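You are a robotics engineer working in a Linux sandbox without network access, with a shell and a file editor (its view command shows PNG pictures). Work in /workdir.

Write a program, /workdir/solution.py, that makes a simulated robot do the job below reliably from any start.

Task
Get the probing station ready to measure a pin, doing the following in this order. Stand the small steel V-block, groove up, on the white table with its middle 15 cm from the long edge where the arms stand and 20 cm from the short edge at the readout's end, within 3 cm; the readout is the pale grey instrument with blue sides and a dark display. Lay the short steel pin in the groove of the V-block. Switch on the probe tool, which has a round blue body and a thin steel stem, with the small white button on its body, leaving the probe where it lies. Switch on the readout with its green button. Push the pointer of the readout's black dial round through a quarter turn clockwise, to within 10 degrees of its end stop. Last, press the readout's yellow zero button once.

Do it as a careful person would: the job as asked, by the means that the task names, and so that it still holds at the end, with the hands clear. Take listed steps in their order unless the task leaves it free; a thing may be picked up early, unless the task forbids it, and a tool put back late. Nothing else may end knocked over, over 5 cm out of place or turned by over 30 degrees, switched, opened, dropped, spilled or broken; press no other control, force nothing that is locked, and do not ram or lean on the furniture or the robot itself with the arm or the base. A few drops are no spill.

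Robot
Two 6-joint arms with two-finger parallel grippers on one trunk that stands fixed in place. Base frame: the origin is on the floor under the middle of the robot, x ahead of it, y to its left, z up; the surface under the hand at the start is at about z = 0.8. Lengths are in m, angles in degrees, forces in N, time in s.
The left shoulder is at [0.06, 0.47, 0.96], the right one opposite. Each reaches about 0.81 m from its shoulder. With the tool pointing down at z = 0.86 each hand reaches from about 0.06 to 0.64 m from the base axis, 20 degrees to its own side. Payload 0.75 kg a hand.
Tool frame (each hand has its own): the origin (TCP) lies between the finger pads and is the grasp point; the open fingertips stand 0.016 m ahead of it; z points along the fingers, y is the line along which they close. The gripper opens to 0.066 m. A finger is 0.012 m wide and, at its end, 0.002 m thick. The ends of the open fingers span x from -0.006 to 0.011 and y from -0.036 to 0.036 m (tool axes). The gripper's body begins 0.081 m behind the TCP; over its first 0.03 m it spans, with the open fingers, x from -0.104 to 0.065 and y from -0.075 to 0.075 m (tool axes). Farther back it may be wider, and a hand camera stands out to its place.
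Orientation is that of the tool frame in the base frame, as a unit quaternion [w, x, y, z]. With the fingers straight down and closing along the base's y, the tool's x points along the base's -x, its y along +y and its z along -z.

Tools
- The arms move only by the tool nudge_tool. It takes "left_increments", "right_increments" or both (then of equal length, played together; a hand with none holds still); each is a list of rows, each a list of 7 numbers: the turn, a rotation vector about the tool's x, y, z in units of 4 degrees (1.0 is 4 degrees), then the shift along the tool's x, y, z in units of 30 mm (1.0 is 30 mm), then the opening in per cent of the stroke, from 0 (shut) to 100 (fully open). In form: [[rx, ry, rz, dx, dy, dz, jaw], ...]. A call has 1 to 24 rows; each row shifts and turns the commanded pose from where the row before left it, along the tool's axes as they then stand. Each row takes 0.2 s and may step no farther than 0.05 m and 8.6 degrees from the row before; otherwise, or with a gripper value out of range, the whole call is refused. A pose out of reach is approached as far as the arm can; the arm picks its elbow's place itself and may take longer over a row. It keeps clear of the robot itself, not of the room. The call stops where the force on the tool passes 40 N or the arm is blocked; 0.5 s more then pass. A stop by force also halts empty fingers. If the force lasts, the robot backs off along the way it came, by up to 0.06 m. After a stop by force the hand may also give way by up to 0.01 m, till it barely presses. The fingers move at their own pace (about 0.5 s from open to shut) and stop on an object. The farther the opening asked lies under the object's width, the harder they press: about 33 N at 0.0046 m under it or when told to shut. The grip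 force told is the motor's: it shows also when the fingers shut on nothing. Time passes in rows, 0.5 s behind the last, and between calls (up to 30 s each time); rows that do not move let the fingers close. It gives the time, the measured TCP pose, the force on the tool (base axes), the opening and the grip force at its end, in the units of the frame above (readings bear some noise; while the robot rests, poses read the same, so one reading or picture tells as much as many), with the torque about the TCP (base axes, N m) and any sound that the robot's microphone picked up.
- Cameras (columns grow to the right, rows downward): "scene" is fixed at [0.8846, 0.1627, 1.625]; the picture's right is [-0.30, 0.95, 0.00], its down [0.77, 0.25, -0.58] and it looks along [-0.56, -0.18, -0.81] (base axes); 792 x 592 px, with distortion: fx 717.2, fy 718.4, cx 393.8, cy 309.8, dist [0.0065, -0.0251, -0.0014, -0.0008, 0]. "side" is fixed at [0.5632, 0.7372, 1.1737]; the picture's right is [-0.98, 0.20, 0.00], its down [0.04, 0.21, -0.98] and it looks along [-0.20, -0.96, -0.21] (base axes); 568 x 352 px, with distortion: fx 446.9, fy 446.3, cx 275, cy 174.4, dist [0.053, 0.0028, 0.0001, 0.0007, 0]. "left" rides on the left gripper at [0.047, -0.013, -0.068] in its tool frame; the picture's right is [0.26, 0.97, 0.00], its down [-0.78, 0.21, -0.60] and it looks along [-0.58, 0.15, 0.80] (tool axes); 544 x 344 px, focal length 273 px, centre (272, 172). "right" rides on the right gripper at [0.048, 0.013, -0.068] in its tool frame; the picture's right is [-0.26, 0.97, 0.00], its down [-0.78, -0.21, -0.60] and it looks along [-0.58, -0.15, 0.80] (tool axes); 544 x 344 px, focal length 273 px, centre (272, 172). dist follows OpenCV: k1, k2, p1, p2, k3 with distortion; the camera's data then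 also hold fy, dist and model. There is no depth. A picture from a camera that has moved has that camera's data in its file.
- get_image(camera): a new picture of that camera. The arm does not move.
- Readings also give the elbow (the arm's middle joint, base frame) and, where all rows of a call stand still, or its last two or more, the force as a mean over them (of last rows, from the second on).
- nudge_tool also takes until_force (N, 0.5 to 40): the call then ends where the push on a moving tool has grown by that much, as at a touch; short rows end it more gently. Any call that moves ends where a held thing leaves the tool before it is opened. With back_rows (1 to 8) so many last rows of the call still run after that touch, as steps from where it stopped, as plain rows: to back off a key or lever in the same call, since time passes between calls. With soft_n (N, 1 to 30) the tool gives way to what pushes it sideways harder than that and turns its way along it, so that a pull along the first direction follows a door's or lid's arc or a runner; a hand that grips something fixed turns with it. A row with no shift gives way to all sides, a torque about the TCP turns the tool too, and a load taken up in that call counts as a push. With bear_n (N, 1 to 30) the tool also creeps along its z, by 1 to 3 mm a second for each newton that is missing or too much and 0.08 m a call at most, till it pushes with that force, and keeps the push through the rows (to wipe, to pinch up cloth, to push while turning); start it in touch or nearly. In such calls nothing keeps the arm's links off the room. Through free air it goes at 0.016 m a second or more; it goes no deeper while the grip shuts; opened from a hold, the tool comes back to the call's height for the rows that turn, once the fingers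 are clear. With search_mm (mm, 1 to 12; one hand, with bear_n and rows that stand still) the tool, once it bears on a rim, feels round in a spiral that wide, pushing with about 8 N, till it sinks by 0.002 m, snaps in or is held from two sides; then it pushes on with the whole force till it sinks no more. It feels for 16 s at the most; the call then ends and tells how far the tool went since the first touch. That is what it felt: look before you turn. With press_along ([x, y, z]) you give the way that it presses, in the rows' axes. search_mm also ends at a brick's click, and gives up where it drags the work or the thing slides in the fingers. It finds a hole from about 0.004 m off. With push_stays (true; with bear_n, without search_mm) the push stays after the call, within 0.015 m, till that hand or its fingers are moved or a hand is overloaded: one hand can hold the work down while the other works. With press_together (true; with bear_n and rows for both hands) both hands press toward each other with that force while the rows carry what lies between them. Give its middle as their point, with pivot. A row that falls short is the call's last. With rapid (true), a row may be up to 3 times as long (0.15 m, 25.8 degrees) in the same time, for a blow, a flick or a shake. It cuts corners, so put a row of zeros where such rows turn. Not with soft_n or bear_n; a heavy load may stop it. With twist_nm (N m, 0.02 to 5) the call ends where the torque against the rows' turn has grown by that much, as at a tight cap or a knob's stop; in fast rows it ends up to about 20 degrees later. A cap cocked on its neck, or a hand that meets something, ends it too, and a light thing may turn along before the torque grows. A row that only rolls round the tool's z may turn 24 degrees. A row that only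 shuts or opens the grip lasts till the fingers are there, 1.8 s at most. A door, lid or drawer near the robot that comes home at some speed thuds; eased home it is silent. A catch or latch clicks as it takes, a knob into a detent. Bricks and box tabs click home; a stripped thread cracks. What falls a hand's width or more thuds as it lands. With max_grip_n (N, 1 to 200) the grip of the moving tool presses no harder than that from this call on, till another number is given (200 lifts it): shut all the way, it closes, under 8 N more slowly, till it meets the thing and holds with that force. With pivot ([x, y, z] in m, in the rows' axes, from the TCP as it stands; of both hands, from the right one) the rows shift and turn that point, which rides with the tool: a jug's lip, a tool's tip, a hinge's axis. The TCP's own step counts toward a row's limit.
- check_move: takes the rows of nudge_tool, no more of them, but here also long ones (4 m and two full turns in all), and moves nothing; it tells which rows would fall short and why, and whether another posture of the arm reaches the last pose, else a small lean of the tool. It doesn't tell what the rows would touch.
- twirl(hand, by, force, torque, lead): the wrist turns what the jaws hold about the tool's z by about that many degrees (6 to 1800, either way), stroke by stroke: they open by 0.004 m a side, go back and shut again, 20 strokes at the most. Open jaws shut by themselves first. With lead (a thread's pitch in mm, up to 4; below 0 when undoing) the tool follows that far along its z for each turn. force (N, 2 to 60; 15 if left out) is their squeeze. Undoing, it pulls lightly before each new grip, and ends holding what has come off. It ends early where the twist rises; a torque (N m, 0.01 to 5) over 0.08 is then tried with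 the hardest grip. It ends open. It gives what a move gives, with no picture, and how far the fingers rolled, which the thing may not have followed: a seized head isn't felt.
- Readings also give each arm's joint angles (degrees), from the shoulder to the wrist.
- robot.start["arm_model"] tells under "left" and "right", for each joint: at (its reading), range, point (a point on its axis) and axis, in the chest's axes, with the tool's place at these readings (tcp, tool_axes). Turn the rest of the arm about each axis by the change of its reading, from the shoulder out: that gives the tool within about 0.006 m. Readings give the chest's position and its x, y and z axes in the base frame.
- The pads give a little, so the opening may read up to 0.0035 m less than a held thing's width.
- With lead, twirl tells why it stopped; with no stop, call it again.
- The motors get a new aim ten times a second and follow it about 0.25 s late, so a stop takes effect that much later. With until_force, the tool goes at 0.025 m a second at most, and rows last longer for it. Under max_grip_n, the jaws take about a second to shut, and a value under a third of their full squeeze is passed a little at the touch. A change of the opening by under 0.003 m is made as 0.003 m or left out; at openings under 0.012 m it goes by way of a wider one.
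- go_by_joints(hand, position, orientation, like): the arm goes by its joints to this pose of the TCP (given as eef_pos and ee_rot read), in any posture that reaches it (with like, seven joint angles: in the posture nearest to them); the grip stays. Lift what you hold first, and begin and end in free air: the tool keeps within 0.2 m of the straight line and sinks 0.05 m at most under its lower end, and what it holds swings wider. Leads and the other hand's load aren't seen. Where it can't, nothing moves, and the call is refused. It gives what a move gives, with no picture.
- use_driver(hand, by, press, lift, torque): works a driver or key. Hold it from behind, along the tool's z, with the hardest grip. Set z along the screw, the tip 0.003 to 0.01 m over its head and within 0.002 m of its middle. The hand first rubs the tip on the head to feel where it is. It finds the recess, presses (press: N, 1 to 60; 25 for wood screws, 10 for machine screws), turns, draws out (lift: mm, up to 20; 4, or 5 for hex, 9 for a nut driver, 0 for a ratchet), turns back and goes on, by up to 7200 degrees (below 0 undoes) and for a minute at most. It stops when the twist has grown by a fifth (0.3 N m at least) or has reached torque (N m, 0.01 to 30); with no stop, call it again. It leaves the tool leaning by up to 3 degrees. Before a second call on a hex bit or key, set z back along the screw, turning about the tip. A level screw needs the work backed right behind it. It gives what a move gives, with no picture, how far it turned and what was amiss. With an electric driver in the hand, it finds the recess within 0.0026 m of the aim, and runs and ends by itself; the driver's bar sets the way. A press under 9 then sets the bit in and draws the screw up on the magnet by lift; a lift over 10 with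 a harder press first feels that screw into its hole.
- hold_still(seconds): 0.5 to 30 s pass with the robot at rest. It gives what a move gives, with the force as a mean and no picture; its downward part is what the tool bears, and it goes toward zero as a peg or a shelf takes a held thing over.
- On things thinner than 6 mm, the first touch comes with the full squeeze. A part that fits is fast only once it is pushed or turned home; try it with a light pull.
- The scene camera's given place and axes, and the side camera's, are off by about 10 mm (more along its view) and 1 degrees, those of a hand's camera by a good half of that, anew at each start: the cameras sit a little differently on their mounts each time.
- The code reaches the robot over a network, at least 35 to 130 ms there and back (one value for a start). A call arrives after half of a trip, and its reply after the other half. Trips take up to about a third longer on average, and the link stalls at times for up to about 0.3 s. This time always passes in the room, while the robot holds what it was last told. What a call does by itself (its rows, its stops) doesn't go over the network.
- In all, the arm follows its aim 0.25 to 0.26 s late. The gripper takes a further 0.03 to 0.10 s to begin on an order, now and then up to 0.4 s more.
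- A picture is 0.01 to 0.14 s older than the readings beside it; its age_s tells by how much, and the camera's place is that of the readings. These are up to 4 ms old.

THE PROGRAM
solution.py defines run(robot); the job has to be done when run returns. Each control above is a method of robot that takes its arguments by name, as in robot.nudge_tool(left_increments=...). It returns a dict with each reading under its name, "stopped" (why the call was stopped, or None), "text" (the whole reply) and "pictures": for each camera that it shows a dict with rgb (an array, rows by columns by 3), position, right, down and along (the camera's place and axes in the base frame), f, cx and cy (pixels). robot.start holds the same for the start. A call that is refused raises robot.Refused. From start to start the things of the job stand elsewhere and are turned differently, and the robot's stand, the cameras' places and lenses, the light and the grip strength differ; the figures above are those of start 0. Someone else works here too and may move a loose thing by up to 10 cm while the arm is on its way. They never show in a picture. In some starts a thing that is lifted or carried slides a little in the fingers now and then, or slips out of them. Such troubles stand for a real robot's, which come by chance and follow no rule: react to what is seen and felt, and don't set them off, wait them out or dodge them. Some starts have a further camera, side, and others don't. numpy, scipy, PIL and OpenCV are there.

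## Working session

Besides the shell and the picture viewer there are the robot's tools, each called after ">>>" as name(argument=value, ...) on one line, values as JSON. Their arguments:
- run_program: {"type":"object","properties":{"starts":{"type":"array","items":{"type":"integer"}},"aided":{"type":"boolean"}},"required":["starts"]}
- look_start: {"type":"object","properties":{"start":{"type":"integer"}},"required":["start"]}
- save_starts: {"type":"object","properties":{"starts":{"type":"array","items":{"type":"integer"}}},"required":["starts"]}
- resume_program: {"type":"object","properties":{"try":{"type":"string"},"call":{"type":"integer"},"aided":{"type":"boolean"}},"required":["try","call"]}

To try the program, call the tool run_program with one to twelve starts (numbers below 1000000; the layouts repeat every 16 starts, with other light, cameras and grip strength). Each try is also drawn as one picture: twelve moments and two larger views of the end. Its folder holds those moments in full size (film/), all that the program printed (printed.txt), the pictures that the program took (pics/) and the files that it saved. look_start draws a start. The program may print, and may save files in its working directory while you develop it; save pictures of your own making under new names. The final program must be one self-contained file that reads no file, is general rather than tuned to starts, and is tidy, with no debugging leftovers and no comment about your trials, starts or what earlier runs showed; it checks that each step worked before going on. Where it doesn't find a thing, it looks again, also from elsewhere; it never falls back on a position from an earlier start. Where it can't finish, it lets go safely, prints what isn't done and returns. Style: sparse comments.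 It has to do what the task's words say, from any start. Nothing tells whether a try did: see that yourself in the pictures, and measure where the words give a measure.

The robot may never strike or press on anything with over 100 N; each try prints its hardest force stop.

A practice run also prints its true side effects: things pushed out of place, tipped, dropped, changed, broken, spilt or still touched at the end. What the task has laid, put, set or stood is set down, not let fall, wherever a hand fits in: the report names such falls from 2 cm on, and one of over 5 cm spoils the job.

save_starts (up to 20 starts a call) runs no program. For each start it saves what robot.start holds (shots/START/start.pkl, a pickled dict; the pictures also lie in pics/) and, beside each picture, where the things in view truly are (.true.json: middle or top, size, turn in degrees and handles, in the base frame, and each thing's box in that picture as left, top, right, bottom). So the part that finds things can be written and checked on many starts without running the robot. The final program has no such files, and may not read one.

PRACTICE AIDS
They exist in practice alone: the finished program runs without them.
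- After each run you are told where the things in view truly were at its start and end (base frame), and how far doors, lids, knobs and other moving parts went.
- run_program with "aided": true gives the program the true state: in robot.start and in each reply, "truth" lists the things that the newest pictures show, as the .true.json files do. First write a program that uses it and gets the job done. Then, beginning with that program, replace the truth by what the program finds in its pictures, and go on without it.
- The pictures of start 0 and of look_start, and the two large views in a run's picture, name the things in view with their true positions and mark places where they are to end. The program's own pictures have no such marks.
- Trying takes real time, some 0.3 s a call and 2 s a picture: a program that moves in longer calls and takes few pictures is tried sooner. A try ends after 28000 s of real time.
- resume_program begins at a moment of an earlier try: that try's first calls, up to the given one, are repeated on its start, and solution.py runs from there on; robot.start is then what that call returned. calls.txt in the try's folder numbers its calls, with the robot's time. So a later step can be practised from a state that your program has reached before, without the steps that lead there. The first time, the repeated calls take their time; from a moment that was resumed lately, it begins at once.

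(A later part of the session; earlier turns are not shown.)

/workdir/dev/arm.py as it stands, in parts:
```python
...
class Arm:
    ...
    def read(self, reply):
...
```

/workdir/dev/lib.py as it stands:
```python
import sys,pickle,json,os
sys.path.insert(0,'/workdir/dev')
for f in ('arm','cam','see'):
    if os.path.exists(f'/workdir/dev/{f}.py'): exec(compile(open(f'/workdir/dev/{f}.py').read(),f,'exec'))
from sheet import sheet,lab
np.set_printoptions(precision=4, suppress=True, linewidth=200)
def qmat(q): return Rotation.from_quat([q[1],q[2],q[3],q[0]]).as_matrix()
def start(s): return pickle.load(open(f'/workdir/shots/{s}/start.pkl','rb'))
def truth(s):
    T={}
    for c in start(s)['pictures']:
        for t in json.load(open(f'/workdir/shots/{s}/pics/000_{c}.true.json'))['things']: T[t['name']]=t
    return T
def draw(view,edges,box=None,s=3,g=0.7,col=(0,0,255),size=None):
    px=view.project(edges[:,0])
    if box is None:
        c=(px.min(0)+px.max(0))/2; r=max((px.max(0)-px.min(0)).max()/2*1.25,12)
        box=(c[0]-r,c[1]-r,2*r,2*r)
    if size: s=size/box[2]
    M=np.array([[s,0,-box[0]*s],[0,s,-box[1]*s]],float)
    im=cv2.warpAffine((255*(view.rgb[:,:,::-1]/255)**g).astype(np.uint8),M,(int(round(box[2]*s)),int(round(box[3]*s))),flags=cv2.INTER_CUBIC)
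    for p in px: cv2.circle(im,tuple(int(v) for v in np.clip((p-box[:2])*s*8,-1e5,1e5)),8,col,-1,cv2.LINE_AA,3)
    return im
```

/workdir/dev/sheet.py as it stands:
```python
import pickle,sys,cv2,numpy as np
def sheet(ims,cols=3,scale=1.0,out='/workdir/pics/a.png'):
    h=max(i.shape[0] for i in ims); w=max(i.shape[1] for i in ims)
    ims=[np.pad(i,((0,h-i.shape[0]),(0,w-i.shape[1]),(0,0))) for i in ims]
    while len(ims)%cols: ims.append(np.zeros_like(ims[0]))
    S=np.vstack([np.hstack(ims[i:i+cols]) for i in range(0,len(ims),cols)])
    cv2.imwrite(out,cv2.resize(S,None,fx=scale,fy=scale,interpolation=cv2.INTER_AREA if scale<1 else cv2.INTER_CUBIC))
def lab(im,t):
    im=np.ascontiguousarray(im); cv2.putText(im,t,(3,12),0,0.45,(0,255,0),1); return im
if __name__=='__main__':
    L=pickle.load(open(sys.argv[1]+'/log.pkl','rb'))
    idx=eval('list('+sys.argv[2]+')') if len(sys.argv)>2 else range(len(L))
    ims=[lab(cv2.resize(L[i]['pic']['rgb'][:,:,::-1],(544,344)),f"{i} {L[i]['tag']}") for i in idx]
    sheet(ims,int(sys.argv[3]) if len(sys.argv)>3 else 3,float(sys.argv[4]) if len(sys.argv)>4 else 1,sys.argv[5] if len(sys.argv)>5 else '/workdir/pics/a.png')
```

```bash
cd /workdir; python3 - <<'E'
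exec(open('/workdir/dev/lib.py').read())
for s in list(range(0,56,1)):
    st=start(s); T=truth(s); P=st['pictures']
    if s%16 in (0,1,5,8): print(s,P['scene']['position'],P['scene']['f'],P['side']['position'] if 'side' in P else None,T['vee block']['centre'],T['vee block']['yaw'],T['steel dowel pin']['centre'])
print([s for s in range(56) if 'side' not in start(s)['pictures']])
print(np.array([start(s)['pictures']['side']['position'] for s in range(16)]).round(2).tolist())
E
```

```text
0 [0.8846 0.1627 1.625 ] 717.2 [0.5632 0.7372 1.1737] [0.428, -0.11, 0.816] 175.0 [0.32, -0.05, 0.804]
1 [0.6894 0.5238 1.4509] 817.0 [ 0.4141 -0.896   1.1505] [0.422, -0.137, 0.816] 45.0 [0.32, -0.1, 0.804]
5 [0.9824 0.1591 1.6824] 609.8 [ 1.0254 -0.7302  1.1813] [0.58, 0.054, 0.816] -97.0 [0.544, -0.092, 0.804]
8 [ 0.3316 -0.6559  1.71  ] 817.0 [0.5006 0.7036 1.1875] [0.454, 0.001, 0.816] -144.0 [0.32, -0.05, 0.804]
16 [ 0.8481 -0.6144  1.5713] 688.2 [1.1054 0.223  1.3483] [0.428, -0.11, 0.816] 175.0 [0.32, -0.05, 0.804]
17 [1.0064 0.2191 1.4413] 762.9 [0.7687 0.999  1.1923] [0.422, -0.137, 0.816] 45.0 [0.32, -0.1, 0.804]
21 [1.0724 0.3485 1.4804] 701.1 [0.4889 0.7778 1.269 ] [0.58, 0.054, 0.816] -97.0 [0.544, -0.092, 0.804]
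24 [1.0292 0.2514 1.4235] 761.4 [ 0.2504 -0.833   1.1486] [0.454, 0.001, 0.816] -144.0 [0.32, -0.05, 0.804]
32 [1.0003 0.2889 1.4383] 740.8 [ 0.3545 -0.8314  1.2141] [0.428, -0.11, 0.816] 175.0 [0.32, -0.05, 0.804]
33 [0.7622 0.2611 1.6453] 694.8 [0.1441 0.6672 1.1569] [0.422, -0.137, 0.816] 45.0 [0.32, -0.1, 0.804]
37 [1.0158 0.0812 1.6773] 609.7 [ 0.3846 -0.9384  1.1664] [0.58, 0.054, 0.816] -97.0 [0.544, -0.092, 0.804]
40 [ 0.8312 -0.3425  1.6131] 644.0 [0.2421 0.7501 1.1478] [0.454, 0.001, 0.816] -144.0 [0.32, -0.05, 0.804]
48 [0.9435 0.042  1.5804] 785.5 [0.3089 0.7064 1.314 ] [0.428, -0.11, 0.816] 175.0 [0.32, -0.05, 0.804]
49 [ 0.9274 -0.1471  1.6241] 817.0 [0.169  0.6499 1.2551] [0.422, -0.137, 0.816] 45.0 [0.32, -0.1, 0.804]
53 [0.9665 0.3597 1.5892] 615.0 [ 1.3007 -0.8383  1.5037] [0.58, 0.054, 0.816] -97.0 [0.544, -0.092, 0.804]
[]
[[0.56, 0.74, 1.17], [0.41, -0.9, 1.15], [0.53, 0.74, 1.21], [0.65, 0.7, 1.21], [0.53, -0.96, 1.22], [1.03, -0.73, 1.18], [0.19, 0.69, 1.15], [0.92, -0.76, 1.3], [0.5, 0.7, 1.19], [0.37, 0.73, 1.24], [0.78, 0.66, 1.28], [-0.21, 0.47, 1.15], [0.82, 0.63, 1.32], [1.09, -0.57, 1.33], [0.82, 0.95, 1.34], [0.94, 0.52, 1.21]]
```

```bash
cd /workdir; ls; ls dev runs; cat dev/arm.py
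```

```text
dev
ov.py
pics
runs
shots
solution.py
start0
dev:
arm.py
base.py
cam.py
dbg.py
lib.py
sheet.py
t_finger.py
t_models.py
t_models2.py

runs:
002_start0
003_start4
004_start0
005_start0
import cv2
import numpy as np
from scipy.spatial.transform import Rotation

UP = np.array([0.0, 0.0, 1.0])
TIP = 0.016
OPEN = 0.066


def rot(vector):
    return cv2.Rodrigues(np.asarray(vector, float))[0]


def rotvec(R):
    return Rotation.from_matrix(R).as_rotvec()


def about_z(angle):
    return rot(UP * angle)


def heading(angle):
    return np.array([np.cos(angle), np.sin(angle), 0.0])


def wrap(angle, period=2 * np.pi):
    return (angle + period / 2) % period - period / 2


def attitude(yaw, tilt=0.0, roll=0.0):
    """Fingers down, leaning toward `yaw` by `tilt`, then rolled about themselves."""
    return about_z(yaw) @ rot([0, -tilt, 0]) @ np.diag([-1.0, 1.0, -1.0]) @ about_z(roll)


class Kinematics:
    JOINTS = [0, 1, 3, 4, 5, 6]

    def __init__(self, start, side):
        model, chest = start["arm_model"][side], np.array(start["chest position"])
        self.q0 = np.radians(model["at"])[self.JOINTS]
        self.limits = np.radians(model["range"])[self.JOINTS]
        self.points = np.array(model["point"])[self.JOINTS] + chest
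        self.axes = np.array(model["axis"])[self.JOINTS]
        self.axes /= np.linalg.norm(self.axes, axis=1)[:, None]
        self.p0 = np.array(model["tcp"]) + chest
        self.R0 = Rotation.from_matrix(np.array(model["tool_axes"]).T).as_matrix()
        self.shoulder = self.points[1]

    def forward(self, q, jacobian=False):
        R, t, axes, points = np.eye(3), np.zeros(3), [], []
        for axis, point, angle in zip(self.axes, self.points, q - self.q0):
            axes.append(R @ axis)
            points.append(R @ point + t)
            turn = rot(axis * angle)
            t, R = t + R @ (point - turn @ point), R @ turn
        p = R @ self.p0 + t
        if not jacobian:
            return p, R @ self.R0
        axes = np.array(axes)
        return p, R @ self.R0, np.vstack([np.cross(axes, p - np.array(points)).T, axes.T])

    def inverse(self, p, R, q):
        """Joints near q for the pose, and what is left of the distance to it."""
        q = q.copy()
        for _ in range(40):
            at, turned, J = self.forward(q, True)
            error = np.r_[p - at, 0.2 * rotvec(R @ turned.T)]
            if np.linalg.norm(error) < 2e-5:
                break
            J[3:] *= 0.2
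            step = np.linalg.solve(J.T @ J + 1e-5 * np.eye(6), J.T @ error)
            q = np.clip(q + step * min(1.0, 0.4 / np.abs(step).max()), *self.limits.T)
        return q, np.linalg.norm(error)

    def solve(self, p, R):
        """Elbow-up joints for the pose, or None."""
        ahead = p - 0.2 * R[:, 2] - self.shoulder
        was = self.points[4] - self.shoulder
        turn = wrap(np.arctan2(ahead[1], ahead[0]) - np.arctan2(was[1], was[0]))
        q = np.r_[self.q0[0] + turn * self.axes[0, 2], np.radians([35, 65, 0, 70, 0])]
        local = self.forward(q)[1].T @ R
        spin = np.arctan2(local[1, 0] - local[0, 1], local[0, 0] + local[1, 1])
        spin *= np.sign(self.axes[5] @ self.R0[:, 2])
        for q[5] in (spin, -np.sign(spin) * 2.8):
            found, miss = self.inverse(p, R, q)
            if miss < 2e-4:
                return found
            if abs(spin) < 2.2:
                break
        return None


class Arm:
    """Moves one arm along joint paths, leading each joint by its friction lag."""

    def __init__(self, robot, side):
        self.robot, self.side = robot, side
        self.kin = Kinematics(robot.start, side)
        # reading minus command while a joint turns forward, and backward
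        self.lag = np.radians([[-0.15, 0.4, -0.05, -0.15, -0.2, -0.2],
                               [0.2, 2.8, 0.75, 0.1, 0.45, 0.25]])
        self.jaw = 100.0
        self.read(robot.start)
        self.command = self.q.copy()
        self.synced = False

    def read(self, reply):
        side = self.side
        w, x, y, z = reply[side + "_ee_rot"]
        self.p = np.array(reply[side + "_eef_pos"])
        self.R = Rotation.from_quat([x, y, z, w]).as_matrix()
        self.opening = reply[side + "_opening"]
        self.force = np.array(reply[side + "_contact_force"])
        angles = np.radians(reply[side + "_joint angles"])[Kinematics.JOINTS]
        self.q = self.kin.inverse(self.p, self.R, angles)[0]
        self.reply = reply

    def lead(self, target, at, command):
        step = target - at
        moves = np.abs(step) > np.radians([0.05, 0.08, 0.08, 0.15, 0.15, 0.3])
        led = target - np.where(step > 0, self.lag[0], self.lag[1])
        return np.where(moves, target, at), np.where(moves, led, command), np.sign(step) * moves

    def learn(self, before, direction):
        for j in np.flatnonzero(direction):
            k = int(direction[j] < 0)
            change = self.q[j] - self.command[j] - self.lag[k, j]
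            if abs(change) < np.radians(1.5):
                self.lag[k, j] += 0.7 * change
                self.lag[1 - k, j] += 0.35 * change
        self.lag[1] = np.maximum(self.lag[1], self.lag[0])

    def send(self, commands, **options):
        rows, (p, R) = [], self.kin.forward(self.command)
        for command in commands:
            p1, R1 = self.kin.forward(command)
            turn = rotvec(R.T @ R1)
            parts = int(max(np.linalg.norm(p1 - p) / 0.045, np.linalg.norm(turn) / 0.14)) + 1
            for _ in range(parts):
                row = np.r_[np.degrees(turn) / 4, R.T @ (p1 - p) / 0.03] / parts
                rows.append(([float(v) for v in row] + [self.jaw], command))
                R = R @ rot(turn / parts)
            p = p1
        self.heard = ""
        for i in range(0, len(rows), 24):
            batch = rows[i:i + 24]
            self.read(self.robot.nudge_tool(**{self.side + "_increments": [r for r, _ in batch]}, **options))
            self.heard += self.reply["text"]
            if self.reply["stopped"]:
                self.command, self.synced = self.q.copy(), False
                return False
        self.command = commands[-1].copy()
        return True

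    def follow(self, path, free=True, **options):
        at, command, commands = self.q.copy(), self.command, []
        direction = np.zeros(6)
        for target in path:
            was = at
            at, command, turning = self.lead(target, at, command)
            if not commands:
                commands.append(command - (at - was))
            commands.append(command)
            direction = np.where(turning != 0, turning, direction)
        before = self.q
        done = self.send(commands + [command], **options)
        if done and free:
            self.learn(before, direction)
        return done

    def line(self, p, R=None, speed=0.08, **options):
        R = self.R if R is None else R
        turn = rotvec(self.R.T @ R)
        rows = int(max(np.linalg.norm(p - self.p) / (0.2 * speed), np.linalg.norm(turn) / 0.12)) + 1
        q, path = self.q, []
        for s in np.arange(1, rows + 1) / rows:
            q = self.kin.inverse(self.p + s * (p - self.p), self.R @ rot(s * turn), q)[0]
            path.append(q)
        return self.follow(path, **options)

    def reach(self, p, R=None, speed=0.08, within=0.001):
        R = self.R if R is None else R
        for _ in range(5):
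            if not self.line(p, R, speed):
                return False
            if np.linalg.norm(self.p - p) < within:
                break
        return True

    def travel(self, p, R):
        """Free-air move by the joints; it also renews the commanded pose."""
        q = self.kin.solve(p, R)
        command = self.lead(q, self.q, q - self.lag.mean(0))[1]
        p, R = self.kin.forward(command)
        x, y, z, w = Rotation.from_matrix(R).as_quat()
        self.read(self.robot.go_by_joints(hand=self.side, position=[float(v) for v in p],
                                          orientation=[float(v) for v in (w, x, y, z)],
                                          like=[float(v) for v in np.insert(np.degrees(command), 2, 0.0)]))
        self.command, self.synced = command, True

    def grip(self, width, **options):
        self.jaw = float(np.clip(100 * width / OPEN, 0, 100))
        return self.send([self.command] * 3, **options)
```

```bash
cd /workdir; cat dev/cam.py; cat dev/dbg.py dev/lib.py dev/sheet.py
```

```text
class View:
    """A picture with its camera."""

    def __init__(self, picture):
        self.rgb = picture["rgb"].astype(np.float32)
        axes = np.array([picture["right"], picture["down"], picture["along"]]).T
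        self.R = Rotation.from_matrix(axes).as_matrix()
        self.p = np.array(picture["position"], float)
        self.f = np.array([picture["f"], picture.get("fy", picture["f"])])
        self.c = np.array([picture["cx"], picture["cy"]])
        self.dist = np.array(picture["dist"], float) if "dist" in picture else None
        self.size = np.array(self.rgb.shape[1::-1])
        self.clear = np.ones(self.rgb.shape[:2], np.float32)
        self.pivot = None

    def project(self, points):
        local = (points - self.p) @ self.R
        xy = local[..., :2] / np.maximum(local[..., 2:], 1e-3)
        if self.dist is not None:
            k1, k2, p1, p2, k3 = self.dist
            x, y = xy[..., 0], xy[..., 1]
            r2 = np.minimum(x * x + y * y, 1.0)
            xy = xy * (1 + r2 * (k1 + r2 * (k2 + r2 * k3)))[..., None] + np.stack(
                [2 * p1 * x * y + p2 * (r2 + 2 * x * x), p1 * (r2 + 2 * y * y) + 2 * p2 * x * y], -1)
        return xy * self.f + self.c

    def hit(self, pixels, z):
        """Where the pixels' rays meet the level z."""
        xy = (np.asarray(pixels, float) - self.c) / self.f
        if self.dist is not None:
            xy = cv2.undistortPoints(xy.reshape(-1, 1, 2), np.eye(3), self.dist).reshape(xy.shape)
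        rays = np.concatenate([xy, np.ones_like(xy[..., :1])], -1) @ self.R.T
        return self.p + rays * (z - self.p[2]) / np.minimum(rays[..., 2:], -1e-3)

    def scale(self, point):
        """Pixels to the metre at the point."""
        return self.f[0] / max((point - self.p) @ self.R[:, 2], 0.02)


def sample(image, pixels):
    flat = np.clip(pixels.reshape(-1, 2), -9, 9999).astype(np.float32)
    count = len(flat)
    flat = np.pad(flat, ((0, -count % 512), (0, 0))).reshape(-1, 512, 2)
    values = cv2.remap(image, flat, None, cv2.INTER_LINEAR, borderValue=0)
    return values.reshape((-1,) + image.shape[2:])[:count].reshape(pixels.shape[:-1] + image.shape[2:])


def segment(a, b, count, margin=0.1):
    """Edge samples: pairs of a point and one a little farther along."""
    a, b = np.array(a, float), np.array(b, float)
    points = a + np.linspace(margin, 1 - margin, count)[:, None] * (b - a)
    return np.stack([points, points + 0.01 * (b - a)], 1)


def circle(centre, radius, count, u=(1, 0, 0), v=(0, 1, 0), span=(0, 2 * np.pi)):
    angles = np.linspace(*span, count, endpoint=False)[:, None, None] + np.array([0, 0.02])[:, None]
    return np.array(centre) + radius * (np.cos(angles) * u + np.sin(angles) * v)


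def edge_pixels(view, edges):
    """Places in the picture, and normals there."""
    pixels = view.project(edges)
    along = pixels[..., 1, :] - pixels[..., 0, :]
    along /= np.linalg.norm(along, axis=-1, keepdims=True) + 1e-12
    return pixels[..., 0, :], np.stack([-along[..., 1], along[..., 0]], -1)


def fit_edges(view, model, x, spread, ranges, prior=None, contrast=None):
    """Fits model(x)'s edges to the picture's; gives x and the share of edges that were met.

    `contrast` gives for each edge the colour weights of the step expected along its normal.
    """
    x = np.array(x, float)
    prior, spread = x.copy() if prior is None else prior, np.array(spread, float)
    smooth = cv2.GaussianBlur(view.rgb, (0, 0), 0.8)
    for extent in ranges:
        at, normal = edge_pixels(view, model(x))
        offsets = np.arange(-extent - 1.5, extent + 1.6, 0.5)
        along = np.stack([normal[:, 1], -normal[:, 0]], -1)
        lines = at[:, None] + offsets[:, None] * normal[:, None]
        profile = sum(sample(smooth, lines + k * along[:, None]) for k in (-1.5, 0, 1.5)) / 3
        step = (profile[:, 4:] - profile[:, :-4]) / 2
        if contrast is None:
            strength = np.sqrt((step ** 2).mean(-1))
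        else:
            strength = np.maximum((step * contrast[:, None]).sum(-1), 0)
        strength *= sample(view.clear, lines[:, 2:-2]) > 0.99
        left, mid, right = strength[:, :-2], strength[:, 1:-1], strength[:, 2:]
        offsets = offsets[3:-3]
        peaks = (mid >= left) & (mid > right) & (left > 0) & (right > 0)
        best = np.argmax(np.sqrt(mid) * peaks * np.exp(-(offsets / extent) ** 2), 1)
        rows = np.arange(len(at))
        a, b, c = left[rows, best], mid[rows, best], right[rows, best]
        found = offsets[best] + 0.25 * (a - c) / np.minimum(a - 2 * b + c, -1e-6)
        trust = peaks[rows, best] * np.clip(b / 3.0 - 0.25, 0, 1)
        found = np.where(trust > 0, found, 0.0)
        J = np.stack([((view.project(model(x + d)[:, 0]) - at) * normal).sum(1) * 1e3
                      for d in np.diag(spread) * 1e-3], 1)
        move = np.zeros(len(x))
        for _ in range(6):
            miss = found - J @ move
            weight = 0.5 * trust / (1 + (miss / max(0.7, 0.25 * extent)) ** 2) ** 2
            move = np.linalg.solve(J.T @ (J * weight[:, None]) + np.eye(len(x)),
                                   J.T @ (weight * found) + (prior - x) / spread)
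        x += move * spread
    seen = sample(view.clear, at) > 0.99
    met = trust * (np.abs(found - J @ move) < 1.0)
    fit_edges.last = (at, normal, found, trust, J, move)
    return x, met[seen].sum() / max(seen.sum(), 0.5 * len(at))

import pickle
np.set_printoptions(precision=4, suppress=True, linewidth=200)
LOG=[]
def snap(robot,arm,tag,cam=None):
    r=robot.get_image(camera=cam or arm.side)
    pic=r['pictures'][cam or arm.side]
    LOG.append(dict(tag=tag,cam=cam or arm.side,pic=pic,truth=r.get('truth'),side=arm.side,p=arm.p,R=arm.R,q=arm.q,opening=arm.opening))
def dump():
    pickle.dump(LOG,open('log.pkl','wb'))
def things(r):
    t=r['truth']
    if isinstance(t,dict): t=t['things']
    return {x['name']:x for x in t}
def show(tag,a,p=None):
    print(tag,a.side,'p',a.p,'err',None if p is None else ((a.p-p)*1000).round(1),'q',np.degrees(a.q).round(1),'F',a.force,'op',a.opening,a.reply['stopped'] or '',[l for l in a.reply['text'].split('\n') if not l.startswith(('left','right','chest','time'))])
import sys,pickle,json,os
sys.path.insert(0,'/workdir/dev')
for f in ('arm','cam','see'):
    if os.path.exists(f'/workdir/dev/{f}.py'): exec(compile(open(f'/workdir/dev/{f}.py').read(),f,'exec'))
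from sheet import sheet,lab
np.set_printoptions(precision=4, suppress=True, linewidth=200)
def qmat(q): return Rotation.from_quat([q[1],q[2],q[3],q[0]]).as_matrix()
def start(s): return pickle.load(open(f'/workdir/shots/{s}/start.pkl','rb'))
def truth(s):
    T={}
    for c in start(s)['pictures']:
        for t in json.load(open(f'/workdir/shots/{s}/pics/000_{c}.true.json'))['things']: T[t['name']]=t
    return T
def draw(view,edges,box=None,s=3,g=0.7,col=(0,0,255),size=None):
    px=view.project(edges[:,0])
    if box is None:
        c=(px.min(0)+px.max(0))/2; r=max((px.max(0)-px.min(0)).max()/2*1.25,12)
        box=(c[0]-r,c[1]-r,2*r,2*r)
    if size: s=size/box[2]
    M=np.array([[s,0,-box[0]*s],[0,s,-box[1]*s]],float)
    im=cv2.warpAffine((255*(view.rgb[:,:,::-1]/255)**g).astype(np.uint8),M,(int(round(box[2]*s)),int(round(box[3]*s))),flags=cv2.INTER_CUBIC)
    for p in px: cv2.circle(im,tuple(int(v) for v in np.clip((p-box[:2])*s*8,-1e5,1e5)),8,col,-1,cv2.LINE_AA,3)
    return im
import pickle,sys,cv2,numpy as np
def sheet(ims,cols=3,scale=1.0,out='/workdir/pics/a.png'):
    h=max(i.shape[0] for i in ims); w=max(i.shape[1] for i in ims)
    ims=[np.pad(i,((0,h-i.shape[0]),(0,w-i.shape[1]),(0,0))) for i in ims]
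    while len(ims)%cols: ims.append(np.zeros_like(ims[0]))
    S=np.vstack([np.hstack(ims[i:i+cols]) for i in range(0,len(ims),cols)])
    cv2.imwrite(out,cv2.resize(S,None,fx=scale,fy=scale,interpolation=cv2.INTER_AREA if scale<1 else cv2.INTER_CUBIC))
def lab(im,t):
    im=np.ascontiguousarray(im); cv2.putText(im,t,(3,12),0,0.45,(0,255,0),1); return im
if __name__=='__main__':
    L=pickle.load(open(sys.argv[1]+'/log.pkl','rb'))
    idx=eval('list('+sys.argv[2]+')') if len(sys.argv)>2 else range(len(L))
    ims=[lab(cv2.resize(L[i]['pic']['rgb'][:,:,::-1],(544,344)),f"{i} {L[i]['tag']}") for i in idx]
    sheet(ims,int(sys.argv[3]) if len(sys.argv)>3 else 3,float(sys.argv[4]) if len(sys.argv)>4 else 1,sys.argv[5] if len(sys.argv)>5 else '/workdir/pics/a.png')
```

```bash
cd /workdir; cat dev/t_models.py dev/t_models2.py; cat solution.py | tail -150
```

```text
exec(open('/workdir/dev/lib.py').read())
L=pickle.load(open('runs/004_start0/log.pkl','rb'))
def finger_edges(op):
    e=np.concatenate([segment([0.0174,0.0166,-0.02],[0.010,0.0015,TIP],14,0.06),segment([0.010,0,TIP],[0,0,TIP],8,0.2),segment([0,0,TIP],[-0.0123,0.0032,-0.02],14,0.06)])+[0,op/2,0]
    return np.concatenate([e,e[:,::-1]*[1,-1,1]])
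def nominal(side):
    s=1 if side=='left' else -1
    return np.array([0.0475,-0.0126*s,-0.068]),Rotation.from_matrix(np.array([[0.256*s,0.9667,0],[-0.7753,0.2052*s,-0.5972],[-0.5773,0.1528*s,0.802]]).T).as_matrix()
def calib(e):
    v=View(e['pic']); v.p,v.R=nominal(e['cam'])
    E=finger_edges(e['opening'])
    g=cv2.GaussianBlur(np.log(v.rgb.mean(2)+15),(0,0),2.5); G=np.dstack([cv2.Sobel(g,-1,1,0),cv2.Sobel(g,-1,0,1)])/8
    grid=np.stack(np.meshgrid(*[np.arange(-0.014,0.0141,0.001)]*2,np.arange(-0.014,0.0141,0.002)),-1).reshape(-1,3)@v.R.T
    at,n=edge_pixels(v,E[None]-grid[:,None,None])
    x=np.r_[grid[np.argmax(np.tanh((sample(G,at)*n).sum(-1)/0.08).mean(1))],0,0,0]
    x,q=fit_edges(v,lambda x:(E-v.p-x[:3])@rot(x[3:])+v.p,x,np.r_[[0.005]*3,[0.01]*3],[6,3,2],prior=np.zeros(6),contrast=np.ones((72,3))/3)
    print('calib',e['cam'],x*[1000,1000,1000,57,57,57],q)
    return v.p+x[:3],rot(x[3:])@v.R
for i in (0,2,7): MR=calib(L[i])
for i in (9,12,16): ML=calib(L[i])
def hv(e):
    v=View(e['pic']); p0,R0=nominal(e['cam']); p1,R1=ML if e['cam']=='left' else MR
    Rt=v.R@R0.T; v.pivot=v.p-Rt@p0; v.p=v.pivot+Rt@p1; v.R=Rt@R1; return v
def place(v,E,x,z):
    P=E@about_z(x[2]).T+[x[0],x[1],z+x[3]]
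    return (P-v.pivot)@rot([x[4],x[5],0]).T+v.pivot
SP=[0.02,0.02,0.2,0.003,0.06,0.06]
def block(flat,apex,eye):
    prof=[(-.02,0),(-.02,.032),(-.02+flat,.032),(0,apex),(.02-flat,.032),(.02,.032),(.02,0)]
    E=[]
    def facing(i):
        (a,b),(c,d)=prof[i%7],prof[(i+1)%7]
        return (b-d)*(eye[1]-a)+(c-a)*(eye[2]-b)>0
    for i,(y,z) in enumerate(prof):
        if facing(i) or facing(i-1): E.append(segment([-.025,y,z],[.025,y,z],10))
        y2,z2=prof[(i+1)%7]
        for s in (-1,1):
            if facing(i) or s*eye[0]>0.025: E.append(segment([s*.025,y,z],[s*.025,y2,z2],max(2,int(np.hypot(y2-y,z2-z)/0.004)),0.15))
    return np.concatenate(E)
ims=[]
def search(v,E,x,z,r=0.03):
    g=cv2.GaussianBlur(np.log(v.rgb.mean(2)+15),(0,0),1.5); G=np.dstack([cv2.Sobel(g,-1,1,0),cv2.Sobel(g,-1,0,1)])/8
    best=(-1,None)
    for dy in np.radians([-6,-3,0,3,6]):
        grid=np.stack(np.meshgrid(*[np.arange(-r,r,0.001)]*2,[0]),-1).reshape(-1,3)
        at,n=edge_pixels(v,place(v,E,np.r_[x[:2],x[2]+dy,0,0,0],z)[None]+grid[:,None,None])
        sc=np.tanh(np.abs((sample(G,at)*n).sum(-1))/0.03).mean(1); k=np.argmax(sc)
        if sc[k]>best[0]: best=(sc[k],np.r_[x[:2]+grid[k,:2],x[2]+dy,0,0,0])
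    return best[1]
if __name__=='__main__':
  for i in range(6):
    v=hv(L[i]); x=np.array([0.428,-0.11,np.radians(85),0,0,0])
    eye=about_z(x[2]).T@(v.p-[x[0],x[1],0.8])
    x=search(v,block(0.004,0.016,eye),x,0.8)
    x,q=fit_edges(v,lambda x:place(v,block(x[6],x[7],eye),x,0.8),np.r_[x,0.004,0.016],SP+[0.002,0.002],[5,4,3,2,2])
    print(i,x*[1000,1000,57.3,1000,57.3,57.3,1000,1000],q)
    ims.append(draw(v,place(v,block(x[6],x[7],eye),x,0.8),size=300))
  sheet(ims,6,0.9)
src=open('/workdir/dev/t_models.py').read().split("if __name__")[0]; exec(src)
def drum(c,r,z0,z1,eye,n=24):
    E=circle([c[0],c[1],z1],r,n)
    near=((E[:,0,:2]-c)*(eye[:2]-E[:,0,:2])).sum(1)>0
    return E,near
def readout(s,eye,near=None):
    rb,hb,rd,hd,bl,bw,bh,gu,gv,yv,c0,c1,ch=s
    out=[];nears=[]
    for k,(c,r,h,n) in enumerate([((gu,gv),rb,hb,24),((gu,yv),rb,hb,24),((0,0),rd,hd,32)]):
        E,nr=drum(np.array(c),r,0,h,eye,n)
        if near is not None: nr=near[k]
        E[nr,:,2]=0; out.append(E); nears.append(nr)
    out+=[segment([-bl,bw,bh],[bl,bw,bh],8),segment([-bl,-bw,bh],[bl,-bw,bh],8),segment([bl,-bw,bh],[bl,bw,bh],4,0.25),segment([-bl,-bw,bh],[-bl,bw,bh],4,0.25)]
    out+=[segment([-0.05,c0,ch],[0.10,c0,ch],20),segment([-0.05,c1,ch],[0.10,c1,ch],20)]
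    return np.concatenate(out),nears
S=np.array([0.0105,0.005,0.017,0.004,0.017,0.0045,0.021,-0.005,0.113,0.065,-0.066,0.150,0.0])
SS=np.array([2,2,2,2,2,2,3,0.3,0.3,0.3,4,4,0.5])*1e-3
VV=[hv(L[i]) for i in range(12,19)]
for v,i in zip(VV,range(12,19)):
    v.clear=1-cv2.dilate((cv2.connectedComponents((v.rgb.mean(2)<45).astype(np.uint8))[1]>0).astype(np.uint8)*0,np.ones((5,5))).astype(np.float32)
X=[];EY=[]
for v in VV:
    x=np.array([0.652,0.078,0,0,0,0]); eye=v.p-[0.652,0.078,0.915]; EY.append(eye)
    X.append(search(v,readout(S,eye)[0],x,0.915,0.015))
for it in range(7):
    N=len(S);H=np.diag(1/SS**2);b=np.zeros(N)
    for i,v in enumerate(VV):
        nr=readout(S,EY[i])[1]; f=lambda x,S:place(v,readout(S,EY[i],nr)[0],x,0.915)
        X[i],q=fit_edges(v,lambda x:f(x,S),X[i],SP,[8,5] if it<3 else [3,2],prior=np.r_[X[i][:3],0,0,0])
        at,n,found,trust,J,move=fit_edges.last
        miss=found-J@move; w=2*trust/(1+(miss/(3 if it<3 else 1))**2)**2
        at=v.project(f(X[i],S)[:,0])
        Js=np.stack([((v.project(f(X[i],S+d)[:,0])-at)*n).sum(1)*1e5 for d in np.eye(N)*1e-5],1)
        A=J.T@(J*w[:,None])+np.eye(6); B=J.T@(Js*w[:,None]); ga=J.T@(w*miss)-np.r_[0,0,0,X[i][3:]]/SP
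        H+=Js.T@(Js*w[:,None])-B.T@np.linalg.solve(A,B); b+=Js.T@(w*miss)-B.T@np.linalg.solve(A,ga)
        if it==6: print(X[i]*[1000,1000,57.3,1000,57.3,57.3],q)
    S=S+np.linalg.solve(H,b)
print(S*1000,np.sqrt(np.diag(np.linalg.inv(H)))*1000)
sheet([draw(v,place(v,readout(S,e)[0],x,0.915),(120,20,400,200),2) for v,x,e in [list(zip(VV,X,EY))[k] for k in (1,3,5,6)]],2)
            for _ in range(parts):
                row = np.r_[np.degrees(turn) / 4, R.T @ (p1 - p) / 0.03] / parts
                rows.append(([float(v) for v in row] + [self.jaw], command))
                R = R @ rot(turn / parts)
            p = p1
        self.heard = ""
        for i in range(0, len(rows), 24):
            batch = rows[i:i + 24]
            self.read(self.robot.nudge_tool(**{self.side + "_increments": [r for r, _ in batch]}, **options))
            self.heard += self.reply["text"]
            if self.reply["stopped"]:
                self.command, self.synced = self.q.copy(), False
                return False
        self.command = commands[-1].copy()
        return True

    def follow(self, path, free=True, **options):
        at, command, commands = self.q.copy(), self.command, []
        direction = np.zeros(6)
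        for target in path:
            was = at
            at, command, turning = self.lead(target, at, command)
            if not commands:
                commands.append(command - (at - was))
            commands.append(command)
            direction = np.where(turning != 0, turning, direction)
        before = self.q
        done = self.send(commands + [command], **options)
        if done and free:
            self.learn(before, direction)
        return done

    def line(self, p, R=None, speed=0.08, **options):
        R = self.R if R is None else R
        turn = rotvec(self.R.T @ R)
        rows = int(max(np.linalg.norm(p - self.p) / (0.2 * speed), np.linalg.norm(turn) / 0.12)) + 1
        q, path = self.q, []
        for s in np.arange(1, rows + 1) / rows:
            q = self.kin.inverse(self.p + s * (p - self.p), self.R @ rot(s * turn), q)[0]
            path.append(q)
        return self.follow(path, **options)

    def reach(self, p, R=None, speed=0.08, within=0.001):
        R = self.R if R is None else R
        for _ in range(5):
            if not self.line(p, R, speed):
                return False
            if np.linalg.norm(self.p - p) < within:
                break
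        return True

    def travel(self, p, R):
        """Free-air move by the joints; it also renews the commanded pose."""
        q = self.kin.solve(p, R)
        command = self.lead(q, self.q, q - self.lag.mean(0))[1]
        p, R = self.kin.forward(command)
        x, y, z, w = Rotation.from_matrix(R).as_quat()
        self.read(self.robot.go_by_joints(hand=self.side, position=[float(v) for v in p],
                                          orientation=[float(v) for v in (w, x, y, z)],
                                          like=[float(v) for v in np.insert(np.degrees(command), 2, 0.0)]))
        self.command, self.synced = command, True

    def grip(self, width, **options):
        self.jaw = float(np.clip(100 * width / OPEN, 0, 100))
        return self.send([self.command] * 3, **options)

import pickle
np.set_printoptions(precision=4, suppress=True, linewidth=200)
LOG=[]
def snap(robot,arm,tag,cam=None):
    r=robot.get_image(camera=cam or arm.side)
    pic=r['pictures'][cam or arm.side]
    LOG.append(dict(tag=tag,cam=cam or arm.side,pic=pic,truth=r.get('truth'),side=arm.side,p=arm.p,R=arm.R,q=arm.q,opening=arm.opening))
def dump():
    pickle.dump(LOG,open('log.pkl','wb'))
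def things(r):
    t=r['truth']
    if isinstance(t,dict): t=t['things']
    return {x['name']:x for x in t}
def show(tag,a,p=None):
    print(tag,a.side,'p',a.p,'err',None if p is None else ((a.p-p)*1000).round(1),'q',np.degrees(a.q).round(1),'F',a.force,'op',a.opening,a.reply['stopped'] or '',[l for l in a.reply['text'].split('\n') if not l.startswith(('left','right','chest','time'))])
def tcp(point,R,local): return point-R@np.array(local)
def run(robot):
    T=things(robot.start)
    L,Rr=Arm(robot,'left'),Arm(robot,'right')
    D=np.radians
    try:
        L.travel(np.array([0.3,0.47,1.15]),attitude(0))
        a=Rr
        c=np.array(T['vee block']['centre'])+[0.001,0,0]; yaw=wrap(D(T['vee block']['yaw']+90)-0.8,np.pi)+0.8
        R=attitude(yaw); c[2]=0.808; p=tcp(c,R,[0.004,0,TIP])
        a.travel(p+[0,0,0.1],R); a.reach(p+[0,0,0.04],R)
        a.reach(p,R,0.05); show('at blk',a,p); snap(robot,a,'at blk')
        a.grip(0); show('grip',a,p); snap(robot,a,'grip')
        a.line(p+[0,0,0.018],R,0.04); show('lift',a,p+[0,0,0.018]); snap(robot,a,'lift')
        R=attitude(0.8); g=np.array([0.38,0.08,0.808]); p=tcp(g,R,[0.004,0,TIP])
        a.reach(p+[0,0,0.018],R,0.06,0.002); show('carried',a,p+[0,0,0.018]); snap(robot,a,'carried')
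        for h in (0.006,0.002,-0.001,-0.004):
            a.line(p+[0,0,h],R,0.02,free=False); show('down',a,p+[0,0,h])
        a.grip(OPEN); show('open',a,p)
        a.line(p+[0,0,0.06],R); show('up',a,p+[0,0,0.06]); snap(robot,a,'placed'); print(things(a.reply)['vee block'])
        Rb=R
        c=np.array(T['steel dowel pin']['centre'])+[0.001,0,0]; R=attitude(0); c[2]=0.803; p=tcp(c,R,[0.005,0,TIP])
        a.reach(p+[0,0,0.06],R); a.grip(0.03); snap(robot,a,'pin30'); a.reach(p+[0,0,0.01],R)
        for h in (0.003,0,-0.002,-0.004):
            a.line(p+[0,0,h],R,0.02,free=False); show('down',a,p+[0,0,h])
        snap(robot,a,'at pin')
        a.grip(0); show('grip',a,p); snap(robot,a,'grip')
        a.line(p+[0,0,0.05],R); show('lift',a,p+[0,0,0.05]); snap(robot,a,'lift')
        b=things(LOG[-1])['vee block']; print(b, things(LOG[-1])['steel dowel pin'])
        g=np.array(b['centre'])+[0.001,0,0]; g[2]=0.825; R=Rb; p=tcp(g,R,[0.005,0,TIP])
        a.reach(p+[0,0,0.03],R); snap(robot,a,'over'); a.reach(p+[0,0,0.012],R); snap(robot,a,'over')
        for h in (0.004,0.002,0,-0.002):
            a.line(p+[0,0,h],R,0.02,free=False); show('down',a,p+[0,0,h])
        a.line(p+[0,0,0.002],R,0.02); show('back',a,p)
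        a.grip(0.013); show('open',a,p); snap(robot,a,'released')
        a.line(p+[0,0,0.04],R); a.grip(OPEN); snap(robot,a,'laid'); print(things(LOG[-1])['vee block'], things(LOG[-1])['steel dowel pin'])
        a.line(p+[0,0,0.15],R); a.travel(np.array([0.3,-0.47,1.15]),attitude(0))
        a=L
        def press(name,c,R,local):
            p=tcp(c,R,local)
            a.reach(p+[0,0,0.02],R); snap(robot,a,name); a.reach(p+[0,0,0.004],R,0.02)
            for h in np.arange(0.002,-0.011,-0.0015):
                a.line(p+[0,0,h],R,0.01,free=False); show(name+' %.1f'%(h*1000),a,p); print('    now',things(a.reply)[name]['now'],a.reply['time'])
                if h<-0.004 and 'click' in a.heard: break
            snap(robot,a,name+' down')
            a.line(p+[0,0,0.03],R,0.04); show('off',a,p); snap(robot,a,name+' after')
        c=np.array(T['probe power button']['handles'][0])+[0.002,0,0]; R=attitude(0,D(5))
        a.travel(c+[0,0,0.13],R); a.grip(0)
        press('probe power button',c,R,[0.005,0,TIP])
        a.reach(c+[-0.05,0,0.13],R); a.grip(OPEN); snap(robot,a,'front'); a.grip(0)
        def att(c):
            d=c-a.kin.shoulder; az=np.arctan2(d[1],d[0]); return attitude(az,D(44),D(168))
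        c=np.array(T['readout power button']['handles'][0])+[0.003,0,0]; R=att(c)
        a.travel(c+[-0.04,0.02,0.10],R)
        press('readout power button',c,R,[0.0,0,TIP])
        c=np.array(T['readout mode dial']['pivot'])+[0.003,0,0.0085]; R=att(c)
        def arc(ang,r=0.016): return tcp(c+r*heading(D(ang)),R,[0.003,0,TIP])+[0,0,0.003]
        a.reach(arc(240,0.018)+[0,0,0.03],R); snap(robot,a,'dial')
        a.reach(arc(240,0.018),R,0.03); show('dial',a,arc(240,0.018)); snap(robot,a,'dial')
        for ang in np.arange(225,95,-12):
            a.line(arc(ang,0.014),R,0.01,free=False); show('dial %d'%ang,a,arc(ang,0.014)); print('    now',things(a.reply)['readout mode dial']['now'])
            if ang in (189,153,117): snap(robot,a,'dial')
        a.line(arc(130,0.022),R,0.02); a.line(a.p+[0,0,0.03],R,0.04); snap(robot,a,'dial after')
        c=np.array(T['readout zero button']['handles'][0])+[0.003,0,0]; R=att(c)
        a.reach(tcp(c,R,[0,0,TIP])+[0,0,0.035],R)
        press('readout zero button',c,R,[0.0,0,TIP])
        a.line(a.p+[-0.05,0,0.08],R); a.grip(OPEN); a.travel(np.array([0.42,0.17,1.03]),attitude(0)); snap(robot,a,'front'); snap(robot,a,'end','scene')
    finally:
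        dump()
```

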